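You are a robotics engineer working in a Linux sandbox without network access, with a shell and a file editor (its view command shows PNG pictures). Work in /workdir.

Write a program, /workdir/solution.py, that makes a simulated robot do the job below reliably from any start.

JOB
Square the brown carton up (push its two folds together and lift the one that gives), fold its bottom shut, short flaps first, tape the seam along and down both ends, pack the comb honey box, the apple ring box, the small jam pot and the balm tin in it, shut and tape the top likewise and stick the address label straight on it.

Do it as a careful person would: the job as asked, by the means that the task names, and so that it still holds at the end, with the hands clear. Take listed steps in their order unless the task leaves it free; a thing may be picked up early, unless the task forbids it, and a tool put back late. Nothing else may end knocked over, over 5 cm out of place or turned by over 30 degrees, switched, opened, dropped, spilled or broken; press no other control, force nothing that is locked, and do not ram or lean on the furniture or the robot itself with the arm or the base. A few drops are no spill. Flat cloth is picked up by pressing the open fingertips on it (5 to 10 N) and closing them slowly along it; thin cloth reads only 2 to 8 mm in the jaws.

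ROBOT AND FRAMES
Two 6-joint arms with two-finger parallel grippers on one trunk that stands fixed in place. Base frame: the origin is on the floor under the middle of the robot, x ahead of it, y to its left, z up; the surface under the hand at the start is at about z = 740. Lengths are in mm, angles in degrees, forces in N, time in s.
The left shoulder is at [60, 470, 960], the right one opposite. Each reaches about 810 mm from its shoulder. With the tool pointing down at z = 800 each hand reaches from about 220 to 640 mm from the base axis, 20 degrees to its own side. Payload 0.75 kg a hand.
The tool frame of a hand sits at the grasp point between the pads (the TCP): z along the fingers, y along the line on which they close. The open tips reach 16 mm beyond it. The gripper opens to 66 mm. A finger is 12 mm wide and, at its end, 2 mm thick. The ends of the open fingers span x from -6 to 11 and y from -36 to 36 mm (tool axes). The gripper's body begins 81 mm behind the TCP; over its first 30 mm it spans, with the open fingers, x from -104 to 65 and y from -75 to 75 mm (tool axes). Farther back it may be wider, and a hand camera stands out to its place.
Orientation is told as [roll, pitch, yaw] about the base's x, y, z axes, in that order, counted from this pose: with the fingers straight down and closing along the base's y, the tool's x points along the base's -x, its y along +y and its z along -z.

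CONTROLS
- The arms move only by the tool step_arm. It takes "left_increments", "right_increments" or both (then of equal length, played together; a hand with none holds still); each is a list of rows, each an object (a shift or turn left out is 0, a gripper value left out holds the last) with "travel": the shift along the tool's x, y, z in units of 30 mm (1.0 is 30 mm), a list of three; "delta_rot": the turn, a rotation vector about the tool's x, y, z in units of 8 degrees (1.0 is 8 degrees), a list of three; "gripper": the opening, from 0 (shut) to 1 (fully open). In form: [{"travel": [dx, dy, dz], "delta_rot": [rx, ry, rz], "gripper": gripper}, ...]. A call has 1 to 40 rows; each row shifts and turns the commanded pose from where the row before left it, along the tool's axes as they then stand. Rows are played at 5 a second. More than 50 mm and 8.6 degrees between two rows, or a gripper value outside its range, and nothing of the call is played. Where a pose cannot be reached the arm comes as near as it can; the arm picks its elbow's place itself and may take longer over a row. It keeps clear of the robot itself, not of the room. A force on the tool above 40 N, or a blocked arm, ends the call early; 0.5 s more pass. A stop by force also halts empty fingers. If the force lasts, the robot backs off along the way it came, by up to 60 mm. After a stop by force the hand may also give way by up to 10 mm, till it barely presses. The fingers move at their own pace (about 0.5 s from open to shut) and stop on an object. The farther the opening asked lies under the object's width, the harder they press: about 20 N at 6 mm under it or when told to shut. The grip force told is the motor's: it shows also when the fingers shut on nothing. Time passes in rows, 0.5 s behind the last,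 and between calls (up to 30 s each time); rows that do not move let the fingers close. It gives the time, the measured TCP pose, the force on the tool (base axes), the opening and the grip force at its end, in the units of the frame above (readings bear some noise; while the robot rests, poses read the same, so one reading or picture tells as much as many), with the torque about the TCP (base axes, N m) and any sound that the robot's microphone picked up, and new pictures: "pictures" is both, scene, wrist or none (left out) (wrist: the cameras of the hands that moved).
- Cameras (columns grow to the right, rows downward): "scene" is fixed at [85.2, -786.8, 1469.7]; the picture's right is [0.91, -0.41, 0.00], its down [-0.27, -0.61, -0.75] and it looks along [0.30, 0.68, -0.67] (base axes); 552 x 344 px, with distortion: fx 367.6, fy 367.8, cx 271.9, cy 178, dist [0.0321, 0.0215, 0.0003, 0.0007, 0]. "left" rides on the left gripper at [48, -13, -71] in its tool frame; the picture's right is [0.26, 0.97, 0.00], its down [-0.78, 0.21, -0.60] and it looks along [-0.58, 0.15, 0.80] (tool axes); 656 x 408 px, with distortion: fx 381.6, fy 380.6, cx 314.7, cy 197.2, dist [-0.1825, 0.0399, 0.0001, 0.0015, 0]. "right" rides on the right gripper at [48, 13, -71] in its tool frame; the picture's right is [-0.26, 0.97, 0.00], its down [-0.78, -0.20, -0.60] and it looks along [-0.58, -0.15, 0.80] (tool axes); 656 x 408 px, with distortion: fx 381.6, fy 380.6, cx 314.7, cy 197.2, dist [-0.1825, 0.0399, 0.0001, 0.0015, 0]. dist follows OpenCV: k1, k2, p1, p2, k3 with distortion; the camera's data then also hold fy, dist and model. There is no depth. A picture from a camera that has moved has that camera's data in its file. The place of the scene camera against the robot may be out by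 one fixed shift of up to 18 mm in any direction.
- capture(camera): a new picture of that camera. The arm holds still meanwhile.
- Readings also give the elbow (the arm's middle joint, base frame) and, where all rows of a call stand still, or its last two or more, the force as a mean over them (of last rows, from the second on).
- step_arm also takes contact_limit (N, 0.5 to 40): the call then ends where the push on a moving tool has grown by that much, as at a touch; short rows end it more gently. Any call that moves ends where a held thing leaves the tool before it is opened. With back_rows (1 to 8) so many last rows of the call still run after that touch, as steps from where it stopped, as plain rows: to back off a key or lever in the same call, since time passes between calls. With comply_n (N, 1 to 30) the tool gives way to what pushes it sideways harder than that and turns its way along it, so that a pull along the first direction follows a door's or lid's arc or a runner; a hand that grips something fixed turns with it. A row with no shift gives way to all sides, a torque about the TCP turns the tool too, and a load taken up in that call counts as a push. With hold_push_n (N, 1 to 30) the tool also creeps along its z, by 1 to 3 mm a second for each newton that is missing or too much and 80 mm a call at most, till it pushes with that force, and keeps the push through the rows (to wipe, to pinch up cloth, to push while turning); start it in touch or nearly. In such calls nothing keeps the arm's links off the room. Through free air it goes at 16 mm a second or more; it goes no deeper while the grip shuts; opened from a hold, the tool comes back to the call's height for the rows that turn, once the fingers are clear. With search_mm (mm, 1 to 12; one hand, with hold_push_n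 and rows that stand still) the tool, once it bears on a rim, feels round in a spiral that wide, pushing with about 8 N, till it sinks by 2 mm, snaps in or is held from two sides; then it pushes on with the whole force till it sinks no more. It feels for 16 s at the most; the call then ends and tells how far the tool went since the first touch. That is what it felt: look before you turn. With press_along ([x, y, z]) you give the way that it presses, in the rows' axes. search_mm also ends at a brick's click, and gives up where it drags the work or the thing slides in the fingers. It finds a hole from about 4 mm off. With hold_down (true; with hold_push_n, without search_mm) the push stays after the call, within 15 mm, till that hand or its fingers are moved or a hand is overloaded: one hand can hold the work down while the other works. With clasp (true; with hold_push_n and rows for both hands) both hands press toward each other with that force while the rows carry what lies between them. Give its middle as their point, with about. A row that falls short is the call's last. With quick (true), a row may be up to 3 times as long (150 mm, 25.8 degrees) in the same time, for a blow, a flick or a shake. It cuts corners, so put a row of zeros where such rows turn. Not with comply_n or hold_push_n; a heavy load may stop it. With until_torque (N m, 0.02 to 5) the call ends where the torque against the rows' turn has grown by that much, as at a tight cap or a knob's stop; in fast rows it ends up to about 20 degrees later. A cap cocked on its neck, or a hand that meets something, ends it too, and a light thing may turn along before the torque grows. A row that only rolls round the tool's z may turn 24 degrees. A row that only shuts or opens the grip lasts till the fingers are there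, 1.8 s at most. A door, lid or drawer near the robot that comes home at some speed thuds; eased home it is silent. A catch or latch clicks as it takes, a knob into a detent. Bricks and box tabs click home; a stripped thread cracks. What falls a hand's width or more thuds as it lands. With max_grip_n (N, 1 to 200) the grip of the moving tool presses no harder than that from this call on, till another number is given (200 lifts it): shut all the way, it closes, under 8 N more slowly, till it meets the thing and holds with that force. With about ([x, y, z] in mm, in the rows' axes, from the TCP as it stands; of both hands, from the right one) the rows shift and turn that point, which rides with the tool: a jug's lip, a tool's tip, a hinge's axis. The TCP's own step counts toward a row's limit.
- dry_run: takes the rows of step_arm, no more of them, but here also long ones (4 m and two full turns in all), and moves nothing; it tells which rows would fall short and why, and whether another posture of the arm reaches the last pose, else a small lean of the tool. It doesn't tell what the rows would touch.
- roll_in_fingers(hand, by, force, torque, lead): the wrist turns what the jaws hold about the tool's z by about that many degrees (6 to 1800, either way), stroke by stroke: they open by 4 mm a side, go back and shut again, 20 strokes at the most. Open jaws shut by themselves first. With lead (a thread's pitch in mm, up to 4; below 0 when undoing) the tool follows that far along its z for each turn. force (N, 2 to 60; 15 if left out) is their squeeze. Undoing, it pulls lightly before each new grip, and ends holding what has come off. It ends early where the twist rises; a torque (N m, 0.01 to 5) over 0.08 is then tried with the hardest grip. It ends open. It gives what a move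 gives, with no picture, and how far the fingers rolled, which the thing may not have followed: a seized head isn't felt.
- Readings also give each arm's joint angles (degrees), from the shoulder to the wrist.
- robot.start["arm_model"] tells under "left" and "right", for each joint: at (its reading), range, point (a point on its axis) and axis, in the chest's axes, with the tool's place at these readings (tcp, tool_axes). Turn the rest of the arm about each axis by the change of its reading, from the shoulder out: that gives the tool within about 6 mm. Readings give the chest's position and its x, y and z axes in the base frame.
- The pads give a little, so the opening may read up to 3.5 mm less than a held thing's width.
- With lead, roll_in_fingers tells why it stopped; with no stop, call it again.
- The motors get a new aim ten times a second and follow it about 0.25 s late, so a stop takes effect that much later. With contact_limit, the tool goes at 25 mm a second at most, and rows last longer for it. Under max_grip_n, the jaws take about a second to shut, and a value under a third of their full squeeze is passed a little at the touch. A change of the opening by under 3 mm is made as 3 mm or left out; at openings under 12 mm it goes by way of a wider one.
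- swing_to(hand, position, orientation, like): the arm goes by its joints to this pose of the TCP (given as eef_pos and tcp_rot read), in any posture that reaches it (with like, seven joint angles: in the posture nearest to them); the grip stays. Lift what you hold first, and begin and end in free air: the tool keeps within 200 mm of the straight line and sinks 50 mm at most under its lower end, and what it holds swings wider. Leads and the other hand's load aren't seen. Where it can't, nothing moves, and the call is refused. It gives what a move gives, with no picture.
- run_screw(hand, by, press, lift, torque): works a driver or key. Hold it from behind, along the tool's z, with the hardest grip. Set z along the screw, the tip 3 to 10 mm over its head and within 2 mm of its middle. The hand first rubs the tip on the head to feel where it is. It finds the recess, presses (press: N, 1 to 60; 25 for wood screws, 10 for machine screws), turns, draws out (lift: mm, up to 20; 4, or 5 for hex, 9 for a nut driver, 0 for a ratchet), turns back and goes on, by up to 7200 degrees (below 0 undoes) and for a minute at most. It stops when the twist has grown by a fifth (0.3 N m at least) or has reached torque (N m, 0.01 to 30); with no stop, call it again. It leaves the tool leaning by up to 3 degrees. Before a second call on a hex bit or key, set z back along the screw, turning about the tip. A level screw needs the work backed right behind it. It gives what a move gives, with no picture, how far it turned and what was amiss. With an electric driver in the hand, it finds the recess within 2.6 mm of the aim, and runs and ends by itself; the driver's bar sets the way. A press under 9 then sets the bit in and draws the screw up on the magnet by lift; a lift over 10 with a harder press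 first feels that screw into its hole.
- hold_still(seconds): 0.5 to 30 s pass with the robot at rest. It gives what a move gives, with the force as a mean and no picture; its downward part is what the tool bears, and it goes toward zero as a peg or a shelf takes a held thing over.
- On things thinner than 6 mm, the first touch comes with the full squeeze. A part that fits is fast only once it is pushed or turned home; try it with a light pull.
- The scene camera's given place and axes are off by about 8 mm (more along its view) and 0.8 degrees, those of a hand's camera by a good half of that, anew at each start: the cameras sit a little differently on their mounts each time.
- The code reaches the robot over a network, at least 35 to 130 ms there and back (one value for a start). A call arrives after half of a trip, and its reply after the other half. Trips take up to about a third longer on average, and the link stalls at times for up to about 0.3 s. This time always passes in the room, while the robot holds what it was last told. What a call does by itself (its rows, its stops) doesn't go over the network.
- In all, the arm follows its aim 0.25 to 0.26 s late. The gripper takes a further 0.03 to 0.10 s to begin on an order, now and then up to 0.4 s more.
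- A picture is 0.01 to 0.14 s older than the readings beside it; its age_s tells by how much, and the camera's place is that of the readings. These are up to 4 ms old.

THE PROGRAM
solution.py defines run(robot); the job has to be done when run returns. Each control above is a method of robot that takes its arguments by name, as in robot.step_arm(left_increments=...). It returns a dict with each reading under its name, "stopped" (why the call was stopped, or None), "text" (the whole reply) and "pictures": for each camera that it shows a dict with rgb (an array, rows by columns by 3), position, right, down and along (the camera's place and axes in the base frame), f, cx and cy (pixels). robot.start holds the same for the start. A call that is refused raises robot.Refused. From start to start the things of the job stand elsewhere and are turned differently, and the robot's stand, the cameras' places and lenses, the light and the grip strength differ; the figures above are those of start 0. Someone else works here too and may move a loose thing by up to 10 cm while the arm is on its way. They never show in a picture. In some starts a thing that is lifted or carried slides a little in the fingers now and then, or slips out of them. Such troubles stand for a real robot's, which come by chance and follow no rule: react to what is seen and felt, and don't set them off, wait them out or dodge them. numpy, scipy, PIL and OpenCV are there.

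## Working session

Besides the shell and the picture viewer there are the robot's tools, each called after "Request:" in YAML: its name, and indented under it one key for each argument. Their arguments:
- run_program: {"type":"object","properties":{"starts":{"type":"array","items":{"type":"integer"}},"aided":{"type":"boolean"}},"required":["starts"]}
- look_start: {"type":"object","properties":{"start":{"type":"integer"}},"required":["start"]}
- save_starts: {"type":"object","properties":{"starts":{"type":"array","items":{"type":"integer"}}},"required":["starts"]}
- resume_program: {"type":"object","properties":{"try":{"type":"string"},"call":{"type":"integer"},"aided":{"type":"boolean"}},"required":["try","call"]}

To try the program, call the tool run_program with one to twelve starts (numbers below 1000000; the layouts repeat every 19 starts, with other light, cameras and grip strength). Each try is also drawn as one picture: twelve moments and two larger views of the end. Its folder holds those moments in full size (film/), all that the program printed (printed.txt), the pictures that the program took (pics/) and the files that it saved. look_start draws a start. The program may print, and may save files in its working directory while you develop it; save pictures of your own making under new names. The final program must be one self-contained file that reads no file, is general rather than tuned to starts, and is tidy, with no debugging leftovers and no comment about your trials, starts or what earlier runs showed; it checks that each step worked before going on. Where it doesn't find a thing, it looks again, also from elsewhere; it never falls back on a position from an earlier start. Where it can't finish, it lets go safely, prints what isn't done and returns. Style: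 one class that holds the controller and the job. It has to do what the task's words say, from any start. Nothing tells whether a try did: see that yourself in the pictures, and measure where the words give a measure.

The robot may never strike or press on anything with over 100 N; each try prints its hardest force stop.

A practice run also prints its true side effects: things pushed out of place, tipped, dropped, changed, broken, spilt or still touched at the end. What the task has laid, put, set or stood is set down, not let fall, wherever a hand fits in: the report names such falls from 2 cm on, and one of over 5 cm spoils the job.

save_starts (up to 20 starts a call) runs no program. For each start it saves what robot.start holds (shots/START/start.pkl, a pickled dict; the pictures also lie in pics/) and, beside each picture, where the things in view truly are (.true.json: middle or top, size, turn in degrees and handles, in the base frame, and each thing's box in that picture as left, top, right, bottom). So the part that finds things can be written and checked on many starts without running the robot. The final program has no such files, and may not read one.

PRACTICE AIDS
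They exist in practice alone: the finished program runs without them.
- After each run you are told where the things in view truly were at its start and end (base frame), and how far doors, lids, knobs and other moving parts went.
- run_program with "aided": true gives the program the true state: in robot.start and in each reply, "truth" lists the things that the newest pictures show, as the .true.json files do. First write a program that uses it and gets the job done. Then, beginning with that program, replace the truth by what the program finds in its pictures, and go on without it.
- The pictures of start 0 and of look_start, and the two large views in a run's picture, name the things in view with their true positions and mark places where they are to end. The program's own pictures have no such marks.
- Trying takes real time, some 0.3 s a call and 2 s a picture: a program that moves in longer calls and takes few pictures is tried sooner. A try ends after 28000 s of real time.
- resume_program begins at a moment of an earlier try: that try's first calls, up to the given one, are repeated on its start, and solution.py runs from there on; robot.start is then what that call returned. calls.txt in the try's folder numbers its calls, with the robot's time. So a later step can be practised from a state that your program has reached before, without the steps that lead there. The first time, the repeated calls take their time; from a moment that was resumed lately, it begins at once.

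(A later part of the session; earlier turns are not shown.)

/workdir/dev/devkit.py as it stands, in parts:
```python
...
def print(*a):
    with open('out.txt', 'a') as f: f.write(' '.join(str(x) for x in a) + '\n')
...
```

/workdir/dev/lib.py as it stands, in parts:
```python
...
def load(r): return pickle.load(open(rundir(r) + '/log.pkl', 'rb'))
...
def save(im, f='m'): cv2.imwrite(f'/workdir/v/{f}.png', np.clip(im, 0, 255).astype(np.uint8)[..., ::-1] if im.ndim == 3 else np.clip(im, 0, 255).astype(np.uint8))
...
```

```bash
cd /workdir; cat src/h_flaps.py src/i_tape.py; cat dev/devkit.py; cat dev/try.sh mk.py; cat dev/e18.py dev/e16.py dev/e7.py
```

```text
    # ---------------------------------------------------------------- shutting the flaps

    @staticmethod
    def on_flap(heading, angle, out, along=0.):
        """A spot on the outside of the upper flap that folds toward heading, out from its crease, in the deck's frame."""
        reach, height = (87, 0) if heading % 180 else (122, -4)
        return turn(Z, heading) @ vec(out * sin(angle) - 2 * cos(angle) - reach, along, out * cos(angle) + 2 * sin(angle) + height)

    def crease_short_flaps(self):
        """Fold both short flaps in by pressing on their edges, which hardly shoves the carton."""
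        def both(angle, press):
            slope, overlap = (np.interp(angle, (20, 40, 55, 70, 100), row) for row in ((-16, 0, 15, 25, 33), (26, 24, 22, 20, 18)))
            return [self.deck(*ski(self.on_flap(heading, angle, FLAP) - press * Z, turn(Z, heading) @ turn(Y, slope) @ Z, heading, 60, overlap))
                    for heading in (0, 180)]

        for hand, pose in zip(HANDS, both(0, -35)):
            self.travel(hand, *pose)
        self.move(*both(0, -6))
        self.move_both([both(angle, press) for angle, press in ((0, 7), (8, 9), (16, 9), (25, 9), (40, 9), (55, 8), (70, 7), (85, 6), (100, 6))], speed=45)
        self.move_both([both(angle, -4) for angle in (85, 70, 55)] + [both(55, -70)], speed=90)
        self.note_flaps(0, 50, 0, 50)

    def shut_flaps(self):
        """Hold both short flaps down, lever the front flap over them, fold the back flap, and keep the left hand on the seam."""
        def left(spot, press, pitch=42, opening=0, roll=0):
            return self.deck(*tip(spot - press * Z, pointing(0, pitch, roll), opening, (8, 0, 17)))

        def corner(heading, angle, press, aside=0):
            roll = np.interp(angle, (16, 40, 55), (20, 8, 0))
            spot = self.on_flap(heading + 90, angle, FLAP, 117) - turn(Z, heading) @ vec(0, aside, press)
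            return self.deck(*ski(spot, turn(Z, heading) @ turn(X, roll) @ turn(Y, -5) @ Z, heading, 0, 58))

        def lever(spot, press, pitch=68, opening=OPEN):
            return self.deck(*tip(spot - press * Z, pointing(-90, pitch, 90), opening, (3, -opening / 2 - 1, 17)))

        def shorts(angle, press):
            return left(self.on_flap(0, angle, np.interp(angle, (50, 90), (55, 40)), 35), press), lever(self.on_flap(180, angle, 62, 68), press)

        for hand, pose in zip(HANDS, shorts(45, -75)):
            self.travel(hand, *pose)
        self.move(*shorts(45, -5), speed=90)
        self.move_both([shorts(angle, press) for angle, press in ((60, 2), (75, 6), (90, 10))], speed=50, pictures='both')
        self.move(right=[lever(vec(60, -out, -2), 9, 68, opening) for out, opening in ((76, 56), (83, 46), (85, 38))], speed=25, pictures='both')
        self.move(right=[lever(vec(60, -85, -2), 9, pitch, opening) for pitch, opening in ((65, 30), (61, 22), (56, 14))], speed=25, spin=12, pictures='both')
        self.move(right=lever(vec(60, -85, -2), 9, 38, 14), spin=15, pictures='both')
        self.mark('pincer')
        self.move([left(vec(-82, 35, 0), -75, 25), corner(0, 44, -25)], speed=90)
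        self.move([corner(0, 44, -3), corner(0, 44, 12)], speed=40, pictures='both')
        self.move(right=[lever(vec(60, -out, up), 0, pitch, 44) for out, up, pitch in ((70, 0, 40), (35, 22, 48), (-5, 55, 56), (-20, 95, 70))], speed=70, pictures='both')
        self.move([corner(0, 60, 14), corner(0, 75, 14), corner(0, 90, 14, 14)], speed=50, pictures='both')
        self.move(left(vec(-62, -18, 2), 20, 30), speed=50, pictures='both')
        self.note_flaps(90, 90, 0, 90)
        self.mark('front')
        self.travel('right', *corner(180, 0, -35))
        self.move(right=corner(180, 0, -6))
        self.move(right=[corner(180, angle, 15) for angle in (0, 8, 16, 25, 35, 45)], speed=45, pictures='both')
        self.move(right=[corner(180, angle, 13) for angle in (60, 75)] + [corner(180, 90, 15, 10)], speed=45, pictures='both')
        self.mark('longs')
        self.move([left(vec(-62, -14, 2), 14, 30, 0, 20), left(vec(-62, 0, 2), 14, 30, 28, 20), left(vec(-62, 0, 2), 32, 30, 28)], speed=40, pictures='both')
        self.shift('right', 90 * Z, pictures='both')
        self.note_flaps(90, 90, 90, 90)

    # ---------------------------------------------------------------- taping

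    def gun_grasp(self, up, opening):
        """The pose that takes the lying gun by its handle, close to the roll."""
        x, y, yaw = self.gun
        return vec(x, y, TABLE + 22 + up) + turn(Z, yaw) @ vec(-42, -17, 0), turn(Z, yaw) @ TOOL_DOWN, opening

    def take_gun(self):
        self.travel('right', *self.gun_grasp(90, 50))
        self.move(right=self.gun_grasp(50, 50), rest=1)
        self.settle('right')
        self.move(right=self.gun_grasp(0, 50), speed=60)
        self.grip('right', 0)
        self.things.pop('red tape gun')
        self.load['right'] = [(-75, 24, -7, 60), (-150, -15, -7, 38), (-178, -33, -7, 28), (30, 0, -7, 20), (70, 0, -7, 20), (105, 0, -7, 20)]
        self.move(right=self.gun_grasp(110, 0), speed=80)

    def roller(self, along, up, lean):
        """The pose that holds the gun upright over the seam, with its handle leaning to the left and its roller at this spot."""
        axes = turn(Y, -lean) @ frame(Y, x=Z) @ turn(Y, -2)
        return self.deck(*tip(vec(along, 0, up), axes, 0, (-178.6, -33.5, -.8)))

import pickle, base64, os, time, traceback
np.set_printoptions(precision=1, suppress=True, linewidth=220)
def print(*a):
    with open('out.txt', 'a') as f: f.write(' '.join(str(x) for x in a) + '\n')
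def startno(): return int(os.getcwd().split('start')[-1].split('_')[0].split('/')[0])
def cs(a): return np.cos(np.radians(a))
def sn(a): return np.sin(np.radians(a))
def RPY(*a): return Rotation.from_euler('xyz', a, degrees=True).as_matrix() @ TOOL_DOWN
class Proxy:
    def __init__(s, robot): s.r = robot; s.start = robot.start; s.Refused = robot.Refused; s.n = 0; s.log = []; s.T = {}; s.note(robot.start, 'start', {}, 0); s.job = None
    def note(s, rep, name, kw, inc=1):
        s.n += inc
        for t in rep.get('truth') or []: s.T[t['name'].replace('brown carton ', '')] = {**t, '_n': s.n}
        s.log.append(dict(n=s.n, call=name, kw={k: (len(v) if k.endswith('ments') else v) for k, v in kw.items()}, rep={k: v for k, v in rep.items() if k not in ('pictures', 'truth', 'arm_model')}, T=dict(s.T)))
        for c, p in (rep.get('pictures') or {}).items(): cv2.imwrite(f'c{s.n:03d}_{c}.jpg', p['rgb'][..., ::-1], [1, 95])
        return rep
    def __getattr__(s, name): return lambda **kw: s.note(getattr(s.r, name)(**kw), name, kw)
class Dev(CartonJob):
    show = ''
    def __init__(s, robot):
        s.shots = []; s.marks = {}
        if not STATE: super().__init__(Proxy(robot))
        else:
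            s.robot = Proxy(robot)
            st = pickle.loads(base64.b64decode(STATE)); s.robot.n = st.pop('_n'); s.robot.T = {**{k: {**t, '_n': -1} for k, t in st.pop('_T').items()}, **s.robot.T}; s.__dict__.update(st)
            s.reading.update(robot.start); s.__dict__.setdefault('load', {h: [] for h in HANDS})
            s.stand = s.boxes([block((-300, 150), (-620, 620), (700, 805)), block((-160, -40), (-60, 60), (800, 1800))]); s.tthings()
    @property
    def T(s): return s.robot.T
    def mark(s, name):
        st = {k: v for k, v in s.__dict__.items() if k not in ('robot', 'shots', 'marks', 'reading', 'tc')}
        st['reading'] = {k: v for k, v in s.reading.items() if k not in ('pictures', 'truth', 'arm_model', 'text')}
        s.marks[name] = pickle.dumps({**st, '_n': s.robot.n, '_T': s.T}); print(f'== mark {name} at call {s.robot.n}')
    def develop(s, *a):
        s.shots.append(dict(args=a, n=s.robot.n, T=dict(s.T))); return super().develop(*a)
    def W(s):
        c = [(T['_n'], 180 - T['now'] if k == 'back wall' else T['now']) for k, T in s.T.items() if k.endswith(' wall')]
        return 65.4 if fake() and max(c)[1] > 132 else round(max(c)[1], 1)
    def status(s):
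        T = s.T; o = ''
        if 'C' in s.show and 'brown carton' in T: t = T['brown carton']; m, R = s.tc()[:2]; o += f"C{m.round().astype(int)} y{np.degrees(np.arctan2(R[1, 0], R[0, 0])):.0f} t{np.degrees(np.arccos(np.abs(R[2]).max())):.0f} W{s.W():.0f} "
        if 'G' in s.show and 'red tape gun' in T: t = T['red tape gun']; o += f"G{t['centre']} y{t['yaw']} t{t['tilt']} h{t['handles'][0]} "
        for e in ('bottom', 'top'):
            if e[0] in s.show: o += e[0] + '[' + ' '.join(f"{w[0]}{T[f'{w} {e} flap']['now']:.0f}" for w in ('left', 'right', 'front', 'back') if f'{w} {e} flap' in T) + '] '
        return o
    def anchor(s, h):
        s.why = s.reading.get('stopped') or ' '.join(l[30:] for l in s.reading['text'].split('\n') if 'out of reach' in l) or getattr(s, 'why', None); super().anchor(h)
    def play(s, tracks, **kw):
        s.why = None; n0 = len(s.robot.log); ok = super().play(tracks, **kw); s.why = s.why or next((x["rep"]["stopped"][8:60] for x in s.robot.log[n0:] if x["rep"].get("stopped")), None); L = s.reading; o = f"#{s.robot.n} {L['clock']:.0f}s "
        s.robot.log[-1].update(aim=dict(s.aim), goal=dict(s.goal), drift=dict(s.drift), trim=dict(s.trim), offset=dict(s.offset), tracks={h: np.array([t[0] for t in tr]) for h, tr in tracks.items()})
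        for h in tracks:
            p = s.pose(h)[0]; o += f"{h[0].upper()}{p.round().astype(int)} e{(p - s.goal_pose(h)[0]).round().astype(int)} F{s.force(h).round().astype(int)} g{s.opening(h):.0f} "
        o = ' '.join((o + (s.status() if kw.get('pictures') else '')).replace('.0,', ',').replace('.0]', ']').replace('.0 ', ' ').split()).replace('[ ', '[')
        extra = [l for l in L['text'].split('\n') if any(w in l for w in ('short', 'sound', 'clear of', 'slid', 'left the'))]
        if ok and getattr(s, 'quiet', 0) and not kw.get("pictures") and not extra and not s.why: return ok
        print(o + (f" STOP {s.why[:110]}" if s.why else '') + (' ' + ' '.join(extra)[:160] if extra else '')); return ok
    def begin(s):
        for h in HANDS: s.anchor(h)
        c = s.flat = s.calibrate(s.survey()); t = s.T['brown carton']; s.gyaw = c[2] - t['yaw']
        s.gauge = vec(*c[:2], 0) - turn(Z, s.gyaw) @ vec(*t['centre'][:2], 0); print('flat', c, s.quality); s.mark('seen')
    def true(s, p): return turn(Z, s.gyaw) @ vec(*p) + s.gauge
    def tpose(s, name): t = s.T[name]; return s.true(t['centre']), turn(Z, t['yaw'] + s.gyaw)
    def tc(s):
        """true carton: middle, axes, square, flaps"""
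        T = s.T; sides = ('front', 'right', 'back', 'left'); sq = s.W()
        fl = np.array([[T.get(f'{w} {e} flap', {}).get('now', 0) for w in sides] for e in ('bottom', 'top')])
        so = s.carton_solids(vec(0, 0, 0), np.eye(3), sq, fl); names = [n for w in sides for n in ('brown carton' if w == 'front' else w + ' wall', w + ' bottom flap', w + ' top flap')]
        for back in (0, 1, 2, 3, 5, 99):
            top = max(T[n]['_n'] for n in names if n in T); use = [(x.mean(0), s.true(T[n]['centre'])) for n, x in zip(names, so) if n in T and T[n]['_n'] >= top - back]
            if len(use) > 3: break
        a, b = map(np.array, zip(*use)); R = Rotation.align_vectors(b - b.mean(0), a - a.mean(0))[0].as_matrix()
        return b.mean(0) - R @ a.mean(0), R, sq, fl
    def pc(s):
        m, R, sq, fl = s.tc(); s.things['carton'] = s.carton_solids(m, R, sq, fl); print(f'   carton {m.round()} yaw {np.degrees(np.arctan2(R[1, 0], R[0, 0])):.1f} v {R[:, 1].round(2).tolist()} sq {sq} flaps(f r b l) {fl.round().astype(int).tolist()}'); return m, R, sq, fl
    def tthings(s):
        s.things = {}
        for n, t in s.T.items():
            if n in ('comb honey box', 'apple ring box', 'small jam pot', 'balm tin', 'label feeder', 'red tape gun', 'address label', 'leaflet') and 'size' in t:
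                h = vec(*t['size']) / 2 + .5; s.things[n] = [s.true(t['centre']) + block(*[(-a, a) for a in h]) @ turn(Z, t['yaw'] + s.gyaw).T]
                if n == 'leaflet': s.things[n] = [s.true(t['centre']) + block((-210, 210), (-20, 0), (-160, 165)) @ (turn(Z, t['yaw'] + s.gyaw) @ turn(X, -33)).T]
        s.things['carton'] = s.carton_solids(*s.tc())
    def go(s, left=None, right=None, **kw):
        s.move_joints(*[None if t is None else [inverse(h, *w[:2]) for w in (t if isinstance(t, list) else [t])] for h, t in zip(HANDS, (left, right))], **kw)
    def view(s, h, eye, target, up=None, off=10):
        best = None; d = unit(vec(*target) - eye)
        for a in range(0, 360, 10):
            R = frame(d, y=vec(.01, .02, 1)) @ turn(Z, a) @ turn(X, -off) @ s.mount[h][1].T; q = inverse(h, eye - R @ s.mount[h][0], R)
            if joint_margin(q) > 6:
                c = np.abs(q - s.goal[h])[3:].sum() + 4 * max(0, 900 - min(x[:, 2].min() for x in s.hand_solids(h, q, 66)))
                if best is None or c < best[0]: best = c, q
        if best is None: return print('no view')
        s.move_joints(**{h: best[1]}, opening=OPEN); return s.look(h)[0]
    def dump(s):
        pickle.dump(dict(log=s.robot.log, marks=s.marks, shots=s.shots, mount=s.mount, balance=s.balance, offset=s.offset, mount_error=s.mount_error), open('log.pkl', 'wb'))
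STATE = None
def run(robot):
    s = Dev(robot)
    try: exp(s)
    except Exception: print(traceback.format_exc()[-1200:])
    finally: s.dump()

def fake(): return 'fake' in os.getcwd()
def why(s, **poses):
    o = {}; B = []
    for h, p in poses.items():
        q = inverse(h, *p[:2])
        if q is None: o[h] = None; continue
        b = s.arm_balls(h, q, (p[2] if len(p) > 2 and p[2] is not None else s.opening(h))); B.append(b)
        o[h] = dict(q=q.round().astype(int).tolist(), stand=round(s.gap(b, s.stand) - 38), **{k: (round(s.gap(b[:8], s.boxes(v))), round(s.gap(b[8:], s.boxes(v)))) for k, v in s.things.items() if s.gap(b, s.boxes(v)) < 30})
    if len(B) == 2: d = np.linalg.norm(B[0][:, None, :3] - B[1][None, :, :3], axis=2) - B[0][:, 3:] - B[1][:, 3]; o['apart'] = round(d.min()), tuple(int(x) for x in np.unravel_index(d.argmin(), d.shape))
    print(o)
def locate(s, *a, **k):
    s.look('left', 'right', 'scene')
    if fake() and hasattr(s, 'carton'): return
    m, R, sq, fl = s.tc()
    if abs(R[2, 1]) > .8:
        u = R[:, 0] * (1 if R[1, 0] < 0 else -1); order = [0, 1, 2, 3]
        if R[1, 0] > 0: fl = fl[:, [2, 3, 0, 1]]
        if R[2, 1] > 0: fl = fl[::-1][:, [2, 1, 0, 3]]; sq = 180 - sq
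        u = unit(u * (1, 1, 0)); R = np.column_stack([u, -Z, np.cross(Z, u)])
    s.note_carton(m, R, sq, fl); print(f'   carton {m.round()} yaw {np.degrees(np.arctan2(R[1, 0], R[0, 0])):.1f} sq {sq} flaps(f r b l) {fl.round().astype(int).tolist()}')
Dev.locate = locate
#!/bin/bash
# try.sh eN.py run mark [-v]: build from a mark and dry-run offline
cd /workdir/dev; o=$(python3 mk.py $1 "$2" $3) || exit; echo $o; python3 fake.py "$2" ${o##* } $4 | grep -v '^== mark\|^   carton\|^$'
def gunpose(s):
    p, G = s.tpose('red tape gun'); s.gun = vec(*p[:2], np.degrees(np.arctan2(G[1, 0], G[0, 0])))
def rep(s, tag=''):
    known = ('wall', 'flap', 'box', 'pot', 'tin', 'feeder', 'leaflet', 'carton', 'inside')
    new = {k: {a: b for a, b in t.items() if a not in ('name', 'box', '_n', 'foot_top_z')} for k, t in s.T.items() if not any(k.endswith(x) for x in known) and k not in ('red tape gun', 'address label') and t['_n'] >= s.robot.n - 1}
    tp, tR = s.pose('right'); t = s.T['red tape gun']; m, R = s.tc()[:2]; D = np.column_stack([R[:, 0] * -np.sign(R[1, 0]), np.cross(Z, R[:, 0] * -np.sign(R[1, 0])), Z])
    print('  ', tag, 'roller', (D.T @ (tp + tR @ vec(-178.6, -33.5, -.8) - m - 51 * Z)).round(), 'gun in tool', (tR.T @ (s.true(t['centre']) - tp)).round(), (tR.T @ (s.true(t['handles'][0]) - tp)).round(), s.robot.n - t['_n'], new or '')
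def step(s, *a, **k):
    s.move(right=[s.roller(*x) for x in a], pictures='both', **{'speed': 40, **k}); rep(s, a[-1])
def exp(s):
    s.show = 'Cbt'; s.quiet = True; s.locate(); gunpose(s); s.take_gun()
    s.travel('right', *s.roller(175, 40, 0)); s.move(right=s.roller(160, -45, 0)); s.settle('right'); s.look('right', 'scene'); rep(s); s.mark('gun')
    step(s, (130, -45, 0)); step(s, (130, -20, 0)); step(s, (130, 0, 0), (128, 5, 0), (120, 5, 0)); step(s, (70, 4, 0)); step(s, (-10, 4, 0)); s.mark('half')
def exp(s):
    s.show = 'Cb'; s.quiet = True; s.things.pop('carton'); s.locate(); place = vec(350, -215)
    s.shift('left', vec(0, 120, 120)); s.stand_up(place); s.mark('stood'); s.square_up(place); s.locate(); s.mark('square')
    s.crease_short_flaps(); s.locate(); s.mark('creased'); s.shut_flaps(); s.locate(); s.mark('shut')
def cs(a): return np.cos(np.radians(a))
def sn(a): return np.sin(np.radians(a))
def ending(s):
    s.move((s.goal_pose('left')[0] + vec(-10, 20, 30), None), (s.goal_pose('right')[0] + vec(0, -15, 50), None), speed=40, pictures='both'); s.robot.hold_still(seconds=3); s.look('left', 'right', 'scene'); s.mark('sq')
def square1(s, ll, rl, rz=2, tip=False):
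    s.show = 'C'; c = vec(*s.flat[:2], TABLE); u, v, _ = turn(Z, s.flat[2]).T
    def L(uu, z, lean=ll):
        R = frame(-Z * cs(lean) + u * sn(lean), x=u); return c + u * uu + Z * z - R @ vec(8, 0, 17), R, 50
    def R_(uu, z, lean=rl):
        R = frame(-Z * cs(lean) - u * sn(lean), x=-u); return c + u * uu + Z * z - R @ vec(8, 0, 17), R, 50
    lz = 1 if ll < 30 else 4
    s.go(L(-128, 150), R_(300, 150), opening=50)
    s.move(L(-128, 25), R_(300, 25), rest=1); s.settle(*HANDS)
    s.move(L(-128, lz), R_(300, rz), speed=40); s.settle(*HANDS, tolerance=1)
    s.move(L(-110, lz), R_(276, rz), speed=20, pictures='both')
    for a in (6, 12, 18, 24, 32, 45, 60, 75, 90, 100):
        k = max(0, 1 - a / 60)
        if not s.move(L(-118 + 8 * k, lz), R_(120 + 170 * cs(a) + 3.6 * sn(a) - 14 * k, 170 * sn(a) - 6 + rz - (8 * (1 - k) if tip else 0), rl * k + 5 * (1 - k)), speed=40, pictures='both' if a in (12, 24, 45, 100) else 'none'): break
    ending(s)
def square2(s):
    s.show = 'Cb'; c = vec(*s.flat[:2], TABLE); u, v, _ = turn(Z, s.flat[2]).T
    def L(vv, z, lean=40):
        d = unit(v * .7 + u * .7); R = frame(-Z * cs(lean) + d * sn(lean), x=v - u)
        return c + u * 25 + v * vv + Z * z - R @ vec(8, 0, 17.5), R, 0
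    def R_(uu, z, lean):
        R = frame(-Z * cs(lean) - u * sn(lean), x=-u); return c + u * uu + Z * z - R @ vec(8, 0, 17), R, 50
    s.go(L(-150, 120), R_(300, 150, 35), opening=0)
    s.move(L(-150, 25), R_(300, 25, 35), rest=1); s.settle(*HANDS)
    s.move(L(-146, 6), R_(300, 2, 35), speed=30, rest=1); s.settle('left', tolerance=1); s.look('left', 'scene')
    s.move(L(-128, 6), speed=20, pictures='both')
    s.move(L(-128, -8), speed=20, pictures='both')
    s.move(None, R_(282, 1, 35), speed=20)
    for a in (6, 12, 20, 30, 45, 60, 75, 90, 100):
        if not s.move(None, R_(120 + 164 * cs(a) + 6 * sn(a), 164 * sn(a) - 4, 35 - a / 4), speed=50, pictures='both' if a in (12, 30, 60, 100) else 'none'): break
    ending(s)
def gun(s, lean, press):
    s.show = 'GC'; p, G = s.tpose('red tape gun'); R = frame(-Z, x=-G[:, 0]); g = p + G @ vec(-42, -17, 0); g[2] = 762
    c = vec(*s.flat[:2], TABLE); u, v, _ = turn(Z, s.flat[2]).T
    RL = frame(-Z * cs(30) + u * sn(30), x=-u)
    s.go((c - u * 90 + Z * 120, RL), (g + Z * 130, R), opening=50); s.move((c - u * 90 + Z * 14, RL), (g + Z * 55, R), speed=60, rest=1); s.settle('right'); s.move(None, (g, R), speed=60)
    s.move(None, (g, R, 0), rest=4); tp, tR = s.pose('right'); P = turn(Y, 37); Gt = P @ tR.T @ G; rt = P @ tR.T @ (p + G @ vec(141.5, -50.5, 0) - tp)
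    s.move(None, (g + Z * 130, R), speed=60); s.move(None, (g + Z * 220, R))
    def at(roller, th, t=-u):
        back = Z * cs(th) + t * sn(th); Gw = frame(np.cross(Z, t), x=-back); R = Gw @ Gt.T; return roller - R @ rt, R
    def rep():
        tp, tR = s.pose('right'); t = s.T['red tape gun']; print('   gun in tool', tR.T @ (s.true(t['centre']) - tp), tR.T @ (s.true(t['handles'][0]) - tp), 'model', rt + Gt @ vec(-141.5, 50.5, 0), rt + Gt @ vec(-230.5, 33.5, 0), [k for k in s.T if 'tape' in k])
    s.go(None, at(c + u * 260 + Z * 110, lean)); s.look('left', 'scene'); rep(); s.mark('gun')
    s.move(None, at(c + u * 260 + Z * 40, lean), speed=60); s.move(None, at(c + u * 260 + Z * (25 - press), lean), speed=20, pictures='both'); rep()
    s.move(None, at(c + u * 200 + Z * (25 - press), lean), speed=40); s.look('left', 'scene'); rep()
    s.move(None, at(c + u * 110 + Z * (25 - press), lean), speed=40); s.look('left', 'scene'); rep()
    s.move(None, at(c + u * 110 + Z * (25 - press), -30), spin=20); s.look('left', 'scene'); rep()
    s.move(None, at(c + u * 110 + Z * (25 - press), -55), spin=20); s.look('left', 'scene'); rep()
    s.move(None, at(c + u * 100 + Z * 90, -30), speed=40); s.look('left', 'scene'); rep()
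def exp(s):
    s.begin(); k = startno()
    if k == 5: square1(s, 12.5, 10)
    if k == 24: square1(s, 19.5, 3.5)
    if k == 62: square1(s, 42, 3.5)
    if k == 81: square1(s, 42, 40, 10, True)
    if k == 100: square2(s)
    if k == 43: gun(s, 20, 8)cat: mk.py: No such file or directory
```

View /workdir/start0/pics/000_scene.png

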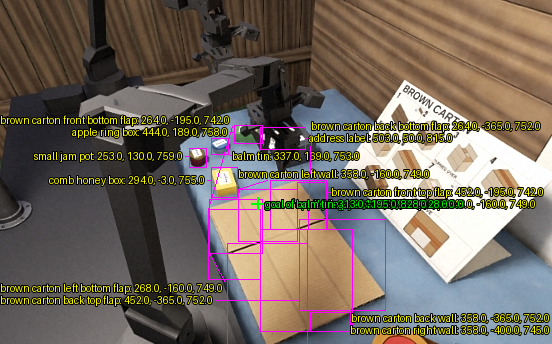

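```bash
cd /workdir; ls v runs | head -150; cat dev/mk.py dev/fake.py dev/o.sh dev/mont.py; W=250 dev/o.sh 027
```

```text
runs:
002_start15
003_start5
004_start5
005_start24
005_start43
005_start5
006_start24
006_start43
006_start5
007_start24
007_start43
007_start5
008_start24
008_start43
008_start5
008_start9
009_start0
009_start1
009_start2
009_start3
009_start4
009_start5
009_start6
009_start7
009_start8
009_start9
010_start24
010_start43
010_start5
011_start100
011_start24
011_start43
011_start5
011_start62
011_start81
012_start24
013_start43
014_start43
015_start24
016_start24
017_start24
018_start24
019_start24
020_start24
021_start24
022_start24
023_start24
024_start24
025_start24
026_start24
027_start24

v:
all0.png
all1.png
m.png
m2.png
m3.png
n.png
s.png
s0.png
import sys, pickle, base64, glob
core = ''.join(open(f).read() for f in sorted(glob.glob('/workdir/src/*.py')))
open('/workdir/dev/core.py', 'w').write(core)
if len(sys.argv) == 1: sys.exit()
if sys.argv[1] == 'final':
    open('/workdir/solution.py', 'w').write(core); sys.exit()
src = core + open('/workdir/dev/devkit.py').read() + '\n' + ''.join(open(f).read() for f in sys.argv[1].split(','))
states = {}
for r, name in zip(sys.argv[2::2], sys.argv[3::2]):
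    d = sorted(glob.glob(f'/workdir/runs/{r}'))[0]; m = pickle.load(open(d + '/log.pkl', 'rb'))['marks'][name]
    print(d, 'call', pickle.loads(m)['_n']); states[int(d.split('start')[-1].split('_')[0])] = base64.b64encode(m).decode()
if states: src += '\nSTATE = %r.get(startno())\n' % states
compile(src, 's', 'exec')
open('/workdir/solution.py', 'w').write(src)
"""kinematic dry run of solution.py: python3 fake.py runglob call"""
import sys, os, pickle, glob, numpy as np, cv2, runpy, shutil
from core import *
d = sorted(glob.glob('/workdir/runs/' + sys.argv[1]))[0]; D = pickle.load(open(d + '/log.pkl', 'rb')); L = [l for l in D['log'] if l['n'] == int(sys.argv[2])][0]
k = d.split('start')[-1]; w = f'/tmp/fake_start{k}'; shutil.rmtree(w, ignore_errors=True); os.makedirs(w); os.chdir(w)
pics = {x['args'][0]: x['args'][1] for x in pickle.load(open('/workdir/runs/011_start24/log.pkl', 'rb'))['shots']}
for x in D['shots']:
    if x['n'] <= L['n'] or x['args'][0] not in pics: pics[x['args'][0]] = x['args'][1]
class Robot:
    class Refused(Exception): pass
    def __init__(s):
        s.r = dict(L['rep']); s.r['pictures'] = pics; s.r['text'] = ''; s.r['stopped'] = None; s.start = dict(s.r)
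        s.P = {h: (vec(*s.r[h + '_eef_pos']), Rotation.from_euler('xyz', s.r[h + '_tcp_rot'], degrees=True).as_matrix() @ TOOL_DOWN) for h in HANDS}
        if 'aim' in L: s.P = dict(L['aim'])
    def out(s):
        for h in HANDS:
            q = inverse(h, *s.P[h], vec(*s.r[h + '_joint angles'])[[0, 1, 3, 4, 5, 6]]); q = q - CartonJob.lead(h, q, 0); p, R = forward(h, q)
            s.r[h + '_eef_pos'] = p.tolist(); s.r[h + '_tcp_rot'] = Rotation.from_matrix(R @ TOOL_DOWN).as_euler('xyz', degrees=True).tolist(); s.r[h + '_joint angles'] = list(np.insert(q, 2, 0))
        return dict(s.r)
    def step_arm(s, **kw):
        for h in HANDS:
            for row in kw.get(h + '_increments', []):
                p, R = s.P[h]; s.P[h] = p + R @ vec(*row['travel']) * 30, R @ turn(vec(*row['delta_rot']), 8)
                if 'gripper' in row: s.r[h + '_grip_width'] = row['gripper'] * 66
        s.r['clock'] += .5 + .2 * max(len(kw.get(h + '_increments', [])) for h in HANDS); return s.out()
    def swing_to(s, hand, position, orientation, like=None):
        s.P[hand] = vec(*position), Rotation.from_euler('xyz', orientation, degrees=True).as_matrix() @ TOOL_DOWN; return s.out()
    def __getattr__(s, n): return lambda **kw: s.out()
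runpy.run_path('/workdir/solution.py')['run'](Robot())
print(''.join(l[:200] for l in open('out.txt') if not l.startswith('#') or '-v' in sys.argv))
#!/bin/bash
# print out.txt of the newest run(s)
n=$(ls /workdir/runs | tail -1 | cut -c1-3); for d in /workdir/runs/${1:-$n}_*; do echo "-- $d"; cut -c1-${W:-200} $d/out.txt; done
import sys
from PIL import Image, ImageDraw
def mont(files, out, cols=3, scale=1.0):
    ims=[Image.open(f).convert('RGB') for f in files]
    W=int(max(i.size[0] for i in ims)*scale); H=int(max(i.size[1] for i in ims)*scale)
    o=Image.new('RGB',(W*cols,H*((len(ims)+cols-1)//cols)))
    for j,(im,f) in enumerate(zip(ims,files)):
        im=im.resize((int(im.size[0]*scale),int(im.size[1]*scale)),Image.LANCZOS)
        ImageDraw.Draw(im).text((3,3),f.split('/')[-1],fill=(255,255,0))
        o.paste(im,((j%cols)*W,(j//cols)*H))
    o.save(out)
if __name__=='__main__':
    mont(sys.argv[4:], sys.argv[1], int(sys.argv[2]), float(sys.argv[3]))
-- /workdir/runs/027_start24
#78 198s L[350 -156 943] e[3 -5 31] F[-1 2 14] g28 R[366 -298 1019] e[1 -1 0] F[0 0 -5] g0 C[352 -227 876] y-87 t0 W89 b[l90 r90 f90 b90] t[l-0 r0 f1 b4]
   carton [ 352. -227.  876.] yaw -87.2 sq 89.0 flaps(f r b l) [[90, 90, 90, 90], [1, 0, 4, 0]]
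#88 223s R[368 -419 1059] e[0 0 -1] F[1 0 0] g22 C[352 -227 876] y-87 t0 W89 b[l90 r90 f90 b90] t[l-0 r0 f1 b4]
    roller [159.  -1. -46.] gun in tool [-44.  17.  27.] [ 31.   0. -29.] 0 
== mark gun at call 88
#89 224s R[367 -391 1058] e[0 -2 -3] F[-6 -7 -5] g22 C[352 -227 876] y-87 t0 W89 b[l90 r90 f90 b90] t[l-0 r0 f1 b4]
   (130, -45, 0) roller [130.  -1. -48.] gun in tool [-44.  17.  27.] [ 30.  -1. -29.] 0 
#90 226s R[367 -389 1079] e[0 0 -6] F[1 2 -13] g22 C[351 -227 876] y-87 t0 W89 b[l90 r90 f90 b90] t[l-0 r0 f1 b4]
   (130, -20, 0) roller [129.  -3. -26.] gun in tool [-44.  17.  28.] [ 31.   0. -30.] 0 
#91 228s R[366 -381 1106] e[0 -1 -5] F[-5 -7 -8] g22 C[351 -227 876] y-87 t0 W89 b[l90 r90 f90 b90] t[l-0 r0 f1 b4]
   (120, 5, 0) roller [120.  -2.   1.] gun in tool [-43.  17.  27.] [ 31.  -1. -30.] 0 
#92 231s R[364 -330 1105] e[0 -1 -5] F[-3 -8 -6] g22 C[351 -227 876] y-87 t0 W89 b[l90 r90 f90 b90] t[l-0 r0 f1 b4]
   (70, 4, 0) roller [69. -3. -0.] gun in tool [-44.  17.  27.] [ 30.   0. -30.] 0 
#93 234s R[360 -251 1104] e[0 -2 -6] F[-3 -9 -6] g22 C[351 -227 876] y-87 t0 W89 b[l90 r90 f90 b90] t[l-0 r0 f1 b4]
   (-10, 4, 0) roller [-10.  -2.  -1.] gun in tool [-44.  17.  27.] [ 30.  -1. -30.] 0 
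== mark half at call 93
```

```bash
cd /workdir; ls runs/027_start24 runs/011_start43 runs/009_start5 | head -150; ls dev/views.py; cat dev/views.py | head -40
```

```text
runs/009_start5:
c000_left.jpg
c000_right.jpg
c000_scene.jpg
c003_left.jpg
c003_right.jpg
c004_left.jpg
c004_right.jpg
c004_scene.jpg
c005_left.jpg
c005_right.jpg
c006_left.jpg
c006_right.jpg
c007_left.jpg
c007_right.jpg
c008_left.jpg
c008_right.jpg
c009_left.jpg
c009_right.jpg
c010_left.jpg
c010_right.jpg
c010_scene.jpg
calls.txt
film
film.png
log.pkl
out.txt
pics
printed.txt
solution.py

runs/011_start43:
c000_left.jpg
c000_right.jpg
c000_scene.jpg
c003_left.jpg
c003_right.jpg
c004_left.jpg
c004_right.jpg
c004_scene.jpg
c005_left.jpg
c005_right.jpg
c006_left.jpg
c006_right.jpg
c007_left.jpg
c007_right.jpg
c008_left.jpg
c008_right.jpg
c009_left.jpg
c009_right.jpg
c010_left.jpg
c010_right.jpg
c010_scene.jpg
c019_left.jpg
c019_scene.jpg
c021_right.jpg
c021_scene.jpg
c023_left.jpg
c023_scene.jpg
c025_left.jpg
c025_scene.jpg
calls.txt
film
film.png
log.pkl
out.txt
pics
printed.txt
solution.py

runs/027_start24:
c000_left.jpg
c000_right.jpg
c000_scene.jpg
c078_left.jpg
c078_right.jpg
c078_scene.jpg
c088_right.jpg
c088_scene.jpg
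c089_right.jpg
c089_scene.jpg
c090_right.jpg
c090_scene.jpg
c091_right.jpg
c091_scene.jpg
c092_right.jpg
c092_scene.jpg
c093_right.jpg
c093_scene.jpg
calls.txt
film
film.png
log.pkl
out.txt
pics
printed.txt
solution.py
dev/views.py
from edge import *
from base import CAMP, camR
np.set_printoptions(precision=2, suppress=True, linewidth=200)
rng=np.random.default_rng(1)
cams=[getcam('008_start5',n,'left')[0] for n in range(2,16)]; MASK=finger_mask([c.rgb for c in cams]); C0=cams[0]
save('/workdir/v/m.png',np.hstack([cams[3].rgb,np.dstack([MASK*255]*3).astype(np.uint8)]))
P0,T0,K=samples(flat_model(),20)
def camat(h,q,th):
    p,R=fk(h,q+th[:6]); c=Cam.__new__(Cam); c.K=C0.K; c.d=C0.d; c.p=p+R@(CAMP[h]+th[6:9]); c.R=R@Rot.from_rotvec(np.radians(th[9:12])).as_matrix()@camR(h); return c
def info(h,q,cp):
    def f(th):
        R=Rz(cp[2]+th[14]); return camat(h,q,th).proj(P0@R.T+A(cp[0]+th[12],cp[1]+th[13],0)), R
    z=np.zeros(15); uv,R=f(z); c=camat(h,q,z); P=P0@R.T+A(*cp[:2],0); t=c.proj(P+T0@R.T)-uv; t/=np.linalg.norm(t,axis=1)[:,None]; n=np.c_[t[:,1],-t[:,0]]
    Q=(P-c.p)@c.R; ok=(Q[:,2]>60)&(np.hypot(Q[:,0],Q[:,1])<1.2*Q[:,2])&(uv[:,0]>15)&(uv[:,0]<640)&(uv[:,1]>15)&(uv[:,1]<392)
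    M=MASK if h=='left' else MASK[:,::-1]
    ok[ok]=M[uv[ok,1].astype(int),uv[ok,0].astype(int)]>0
    J=np.column_stack([((f(e*.01)[0]-uv)*n).sum(1)[ok]/.01 for e in np.eye(15)])
    H=J.T@J/.7**2
    # per-view joint noise
    N=np.diag(1/A(.05,.08,.08,.15,.1,.15)**2); return H-H[:,:6]@np.linalg.solve(H[:6,:6]+N,H[:6]), ok.sum()
HULL=[(0,36,16),(0,-36,16),(-110,0,-90),(-110,0,-135),(65,0,-71),(0,78,-70),(0,-78,-70),(0,0,-230)]
def safe(h,q):
    p,R=fk(h,q); P=np.array([p+R@A(*v) for v in HULL]); s=1 if h=='left' else -1
    return P[:,2].min()>865 and P[:,0].max()<570 and P[:,0].min()>170 and (s*(P[:,1]+130)).min()>35
out={}
for h,s in(('left',1),('right',-1)):
    cand=[]
    while len(cand)<400:
        c=A(365,-215,745); eye=c+A(rng.uniform(-170,170),s*rng.uniform(20,400),rng.uniform(200,480))
        d=unit(c+A(rng.normal(0,30),s*20+rng.normal(0,30),0)-eye)
        C=frame(d,y=A(.01,.02,1))@Rz(rng.uniform(0,360))@Rx(-rng.uniform(5,15)); R=C@camR(h).T; p=eye-R@CAMP[h]; q=ik(h,p,R)
        if margin(q)<10 or q[4]<20 or abs(q[3])>100 or abs(q[5])>155 or q[2]<20 or not safe(h,q): continue
        I=[info(h,q,cp) for cp in((358,-145,-90),(300,-260,-94),(470,-139,-98),(353,-30,-80))]
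        if min(n for H,n in I)<15: continue
        cand.append((q,[H for H,n in I]))
    work=[]
    while len(work)<60:
        p=A(rng.uniform(250,500),s*rng.uniform(-200,300),rng.uniform(750,950)); R=RPY(rng.uniform(-40,40),rng.uniform(-40,20),rng.uniform(-90,90)); q=ik(h,p,R)
        if margin(q)<5: continue
        J=np.zeros((3,15)); J[:,:6]=np.column_stack([(fk(h,q+e*.01)[0]-p)/.01 for e in np.eye(6)])
```

```bash
cd /workdir; python3 dev/mont.py v/m.png 3 0.8 runs/009_start5/c00{3,4,5,6,7,8}_right.jpg runs/027_start24/c088_scene.jpg runs/027_start24/c092_scene.jpg runs/027_start24/c092_right.jpg; cat runs/027_start24/printed.txt | tail -30; python3 - <<'E'
import pickle
D=pickle.load(open('/workdir/runs/009_start5/log.pkl','rb'))
T=D['log'][-1]['T']
for k,t in T.items(): print(k,{a:b for a,b in t.items() if a not in('name','box')})
E
```

```text
brown carton {'centre': [358.0, -145.0, 742.0], 'size': [240.0, 101.0, 4.0], 'yaw': -90.0, 'tilt': 0, 'foot_top_z': [740.0, 743.0]}
comb honey box {'centre': [253.0, 70.0, 755.0], 'size': [85.0, 56.0, 30.0], 'yaw': -87.0, 'tilt': 0, 'foot_top_z': [740.0, 770.0]}
inside {'top': [313.0, -145.0, 828.0], 'size': [228.0, 158.0], 'yaw': -90.0}
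apple ring box {'centre': [380.0, 79.0, 758.0], 'size': [88.0, 52.0, 36.0], 'yaw': 174.0, 'tilt': 0, 'foot_top_z': [740.0, 776.0]}
small jam pot {'centre': [292.0, 238.0, 759.0], 'size': [48.0, 48.0, 39.0], 'yaw': 8.0, 'tilt': 0, 'foot_top_z': [740.0, 779.0]}
balm tin {'centre': [435.0, 207.0, 753.0], 'size': [54.0, 54.0, 26.0], 'yaw': -171.0, 'tilt': 0, 'foot_top_z': [740.0, 766.0]}
address label {'centre': [503.0, 100.0, 815.0], 'size': [76.0, 114.0, 0.0], 'yaw': -90.0, 'tilt': 0, 'foot_top_z': [814.0, 816.0]}
label feeder {'centre': [529.0, 100.0, 777.0], 'size': [120.0, 118.0, 75.0], 'yaw': -90.0, 'tilt': 0, 'foot_top_z': [740.0, 815.0]}
left wall {'centre': [358.0, -110.0, 749.0], 'moves': 'turns', 'axis': [-1.0, 0.0, 0.0], 'pivot': [358.0, -195.0, 750.0], 'now': 2.0, 'shut_open': [90.0, 0.0]}
left bottom flap {'centre': [268.0, -110.0, 749.0], 'handles': [[233.0, -137.0, 750.0]], 'moves': 'turns', 'axis': [0.0, -1.0, 0.03], 'pivot': [311.0, -110.0, 749.0], 'now': 0.0, 'shut_open': [90.0, 0.0]}
front bottom flap {'centre': [264.0, -145.0, 742.0], 'handles': [[229.0, -106.0, 742.0]], 'moves': 'turns', 'axis': [0.0, 1.0, 0.0], 'pivot': [307.0, -145.0, 742.0], 'now': 0.0, 'shut_open': [90.0, 0.0]}
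left top flap {'centre': [448.0, -110.0, 749.0], 'handles': [[483.0, -110.0, 749.0]], 'moves': 'turns', 'axis': [0.0, 1.0, -0.03], 'pivot': [405.0, -110.0, 749.0], 'now': 0.0, 'shut_open': [90.0, 0.0]}
back wall {'centre': [358.0, -315.0, 752.0], 'moves': 'turns', 'axis': [-1.0, 0.0, 0.0], 'pivot': [358.0, -435.0, 750.0], 'now': 178.0, 'shut_open': [90.0, 0.0]}
back bottom flap {'centre': [264.0, -315.0, 752.0], 'handles': [[229.0, -354.0, 752.0]], 'moves': 'turns', 'axis': [0.0, -1.0, 0.0], 'pivot': [307.0, -315.0, 752.0], 'now': 0.0, 'shut_open': [90.0, 0.0]}
front top flap {'centre': [452.0, -145.0, 742.0], 'handles': [[487.0, -145.0, 742.0]], 'moves': 'turns', 'axis': [0.0, -1.0, 0.0], 'pivot': [409.0, -145.0, 742.0], 'now': 0.0, 'shut_open': [90.0, 0.0]}
back top flap {'centre': [452.0, -315.0, 752.0], 'handles': [[487.0, -315.0, 752.0]], 'moves': 'turns', 'axis': [0.0, 1.0, 0.0], 'pivot': [409.0, -315.0, 752.0], 'now': 0.0, 'shut_open': [90.0, 0.0]}
red tape gun {'centre': [392.0, -576.0, 769.0], 'size': [307.0, 125.0, 58.0], 'yaw': 10.0, 'tilt': 0, 'foot_top_z': [740.0, 798.0], 'handles': [[303.0, -609.0, 769.0]]}
right top flap {'centre': [448.0, -350.0, 745.0], 'handles': [[483.0, -350.0, 745.0]], 'moves': 'turns', 'axis': [0.0, -1.0, 0.03], 'pivot': [405.0, -350.0, 745.0], 'now': -0.0, 'shut_open': [90.0, 0.0]}
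right bottom flap {'centre': [268.0, -350.0, 745.0], 'handles': [[233.0, -323.0, 744.0]], 'moves': 'turns', 'axis': [0.0, 1.0, -0.03], 'pivot': [311.0, -350.0, 745.0], 'now': -0.0, 'shut_open': [90.0, 0.0]}
right wall {'centre': [358.0, -350.0, 745.0], 'moves': 'turns', 'axis': [-1.0, 0.0, 0.0], 'pivot': [358.0, -265.0, 743.0], 'now': 2.0, 'shut_open': [90.0, 0.0]}
leaflet {'centre': [737.0, -250.0, 873.0], 'size': [420.0, 193.0, 265.0], 'yaw': -90.0, 'tilt': 0, 'foot_top_z': [740.0, 1005.0]}
```

View /workdir/v/m.png

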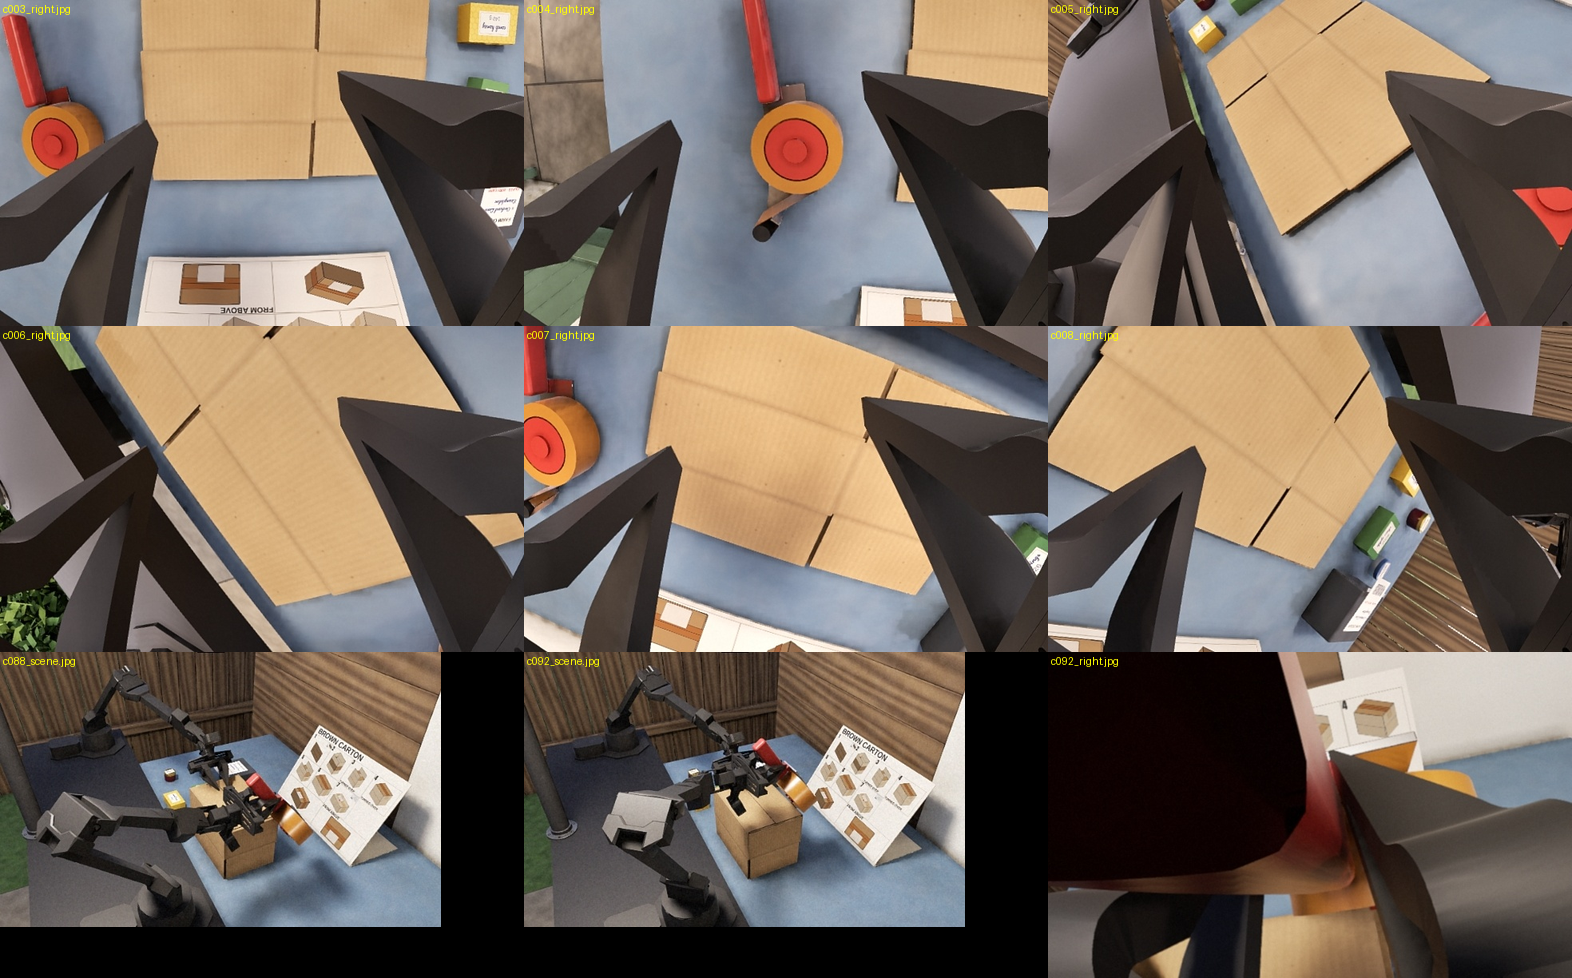

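```bash
cd /workdir; python3 - <<'E'
from PIL import Image
import glob
ims=[]
def crop(f,b,s=3): 
    i=Image.open(f).crop(b); return i.resize((i.size[0]*s,i.size[1]*s),Image.LANCZOS)
ims=[crop('runs/009_start5/c004_right.jpg',(250,0,420,320)),crop('runs/011_start43/c019_left.jpg',(0,0,656,408),1),crop('runs/011_start43/c023_left.jpg',(0,0,656,408),1)]
o=Image.new('RGB',(1200,960)); o.paste(ims[0],(0,0)); o.paste(ims[1],(520,0)); o.paste(ims[2],(520,420)); o.save('v/m.png')
E
cat runs/011_start43/out.txt | cut -c1-220 | tail -22
```

```text
#21 66s R[367 -372 941] e[-1 2 1] F[1 2 2] g22 C[362, -153, 742] y-90 t0 W2 G[335, -397, 918] y-157 t56 h[389, -357, 985]
   gun in tool [-41.5  17.2  -4.6] [51.8  0.2 -8. ] model [-37.6  17.4  19.4] [ 33.4  -0.3 -34. ] ['red tape gun']
#22 69s R[366 -315 939] e[-2 -1 -2] F[-4 -8 -3] g22 C[362, -153, 742] y-90 t0 W2 G[333, -340, 916] y-157 t56 h[389, -300, 982]
#23 70s L[361 -64 766] e[2 -8 12] F[-2 5 12] g50 C[362, -153, 742] y-90 t0 W2 G[333, -339, 916] y-157 t56 h[389, -300, 983]
   gun in tool [-42.3  16.9  -5.2] [51.8  0.2 -7.4] model [-37.6  17.4  19.4] [ 33.4  -0.3 -34. ] ['red tape gun']
#24 73s R[364 -224 939] e[-3 0 -2] F[-3 -10 -4] g22 C[362, -153, 742] y-90 t0 W2 G[333, -250, 916] y-157 t56 h[388, -210, 982]
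#25 74s L[360 -64 766] e[2 -8 12] F[-3 4 13] g50 C[362, -153, 742] y-90 t0 W2 G[333, -250, 916] y-157 t56 h[388, -209, 982]
   gun in tool [-41.6  17.6  -5. ] [51.8 -0.5 -7.8] model [-37.6  17.4  19.4] [ 33.4  -0.3 -34. ] ['red tape gun']
Traceback (most recent call last):
  File "solution.py", line 636, in run
    try: exp(s)
         ~~~^^^
  File "solution.py", line 700, in exp
    if k == 43: gun(s, 20, 8)
                ~~~^^^^^^^^^^
  File "solution.py", line 690, in gun
    s.move(None, at(c + u * 110 + Z * (25 - press), -30), spin=20); s.look('left', 'scene'); rep()
    ~~~~~~^^^^^^^^^^^^^^^^^^^^^^^^^^^^^^^^^^^^^^^^^^^^^^^^^^^^^^^^
  File "solution.py", line 229, in move
    raise RuntimeError(f'the {hand} arm cannot reach {here[hand][0].round()}')
RuntimeError: the right arm cannot reach [ 368. -364.  902.]
```

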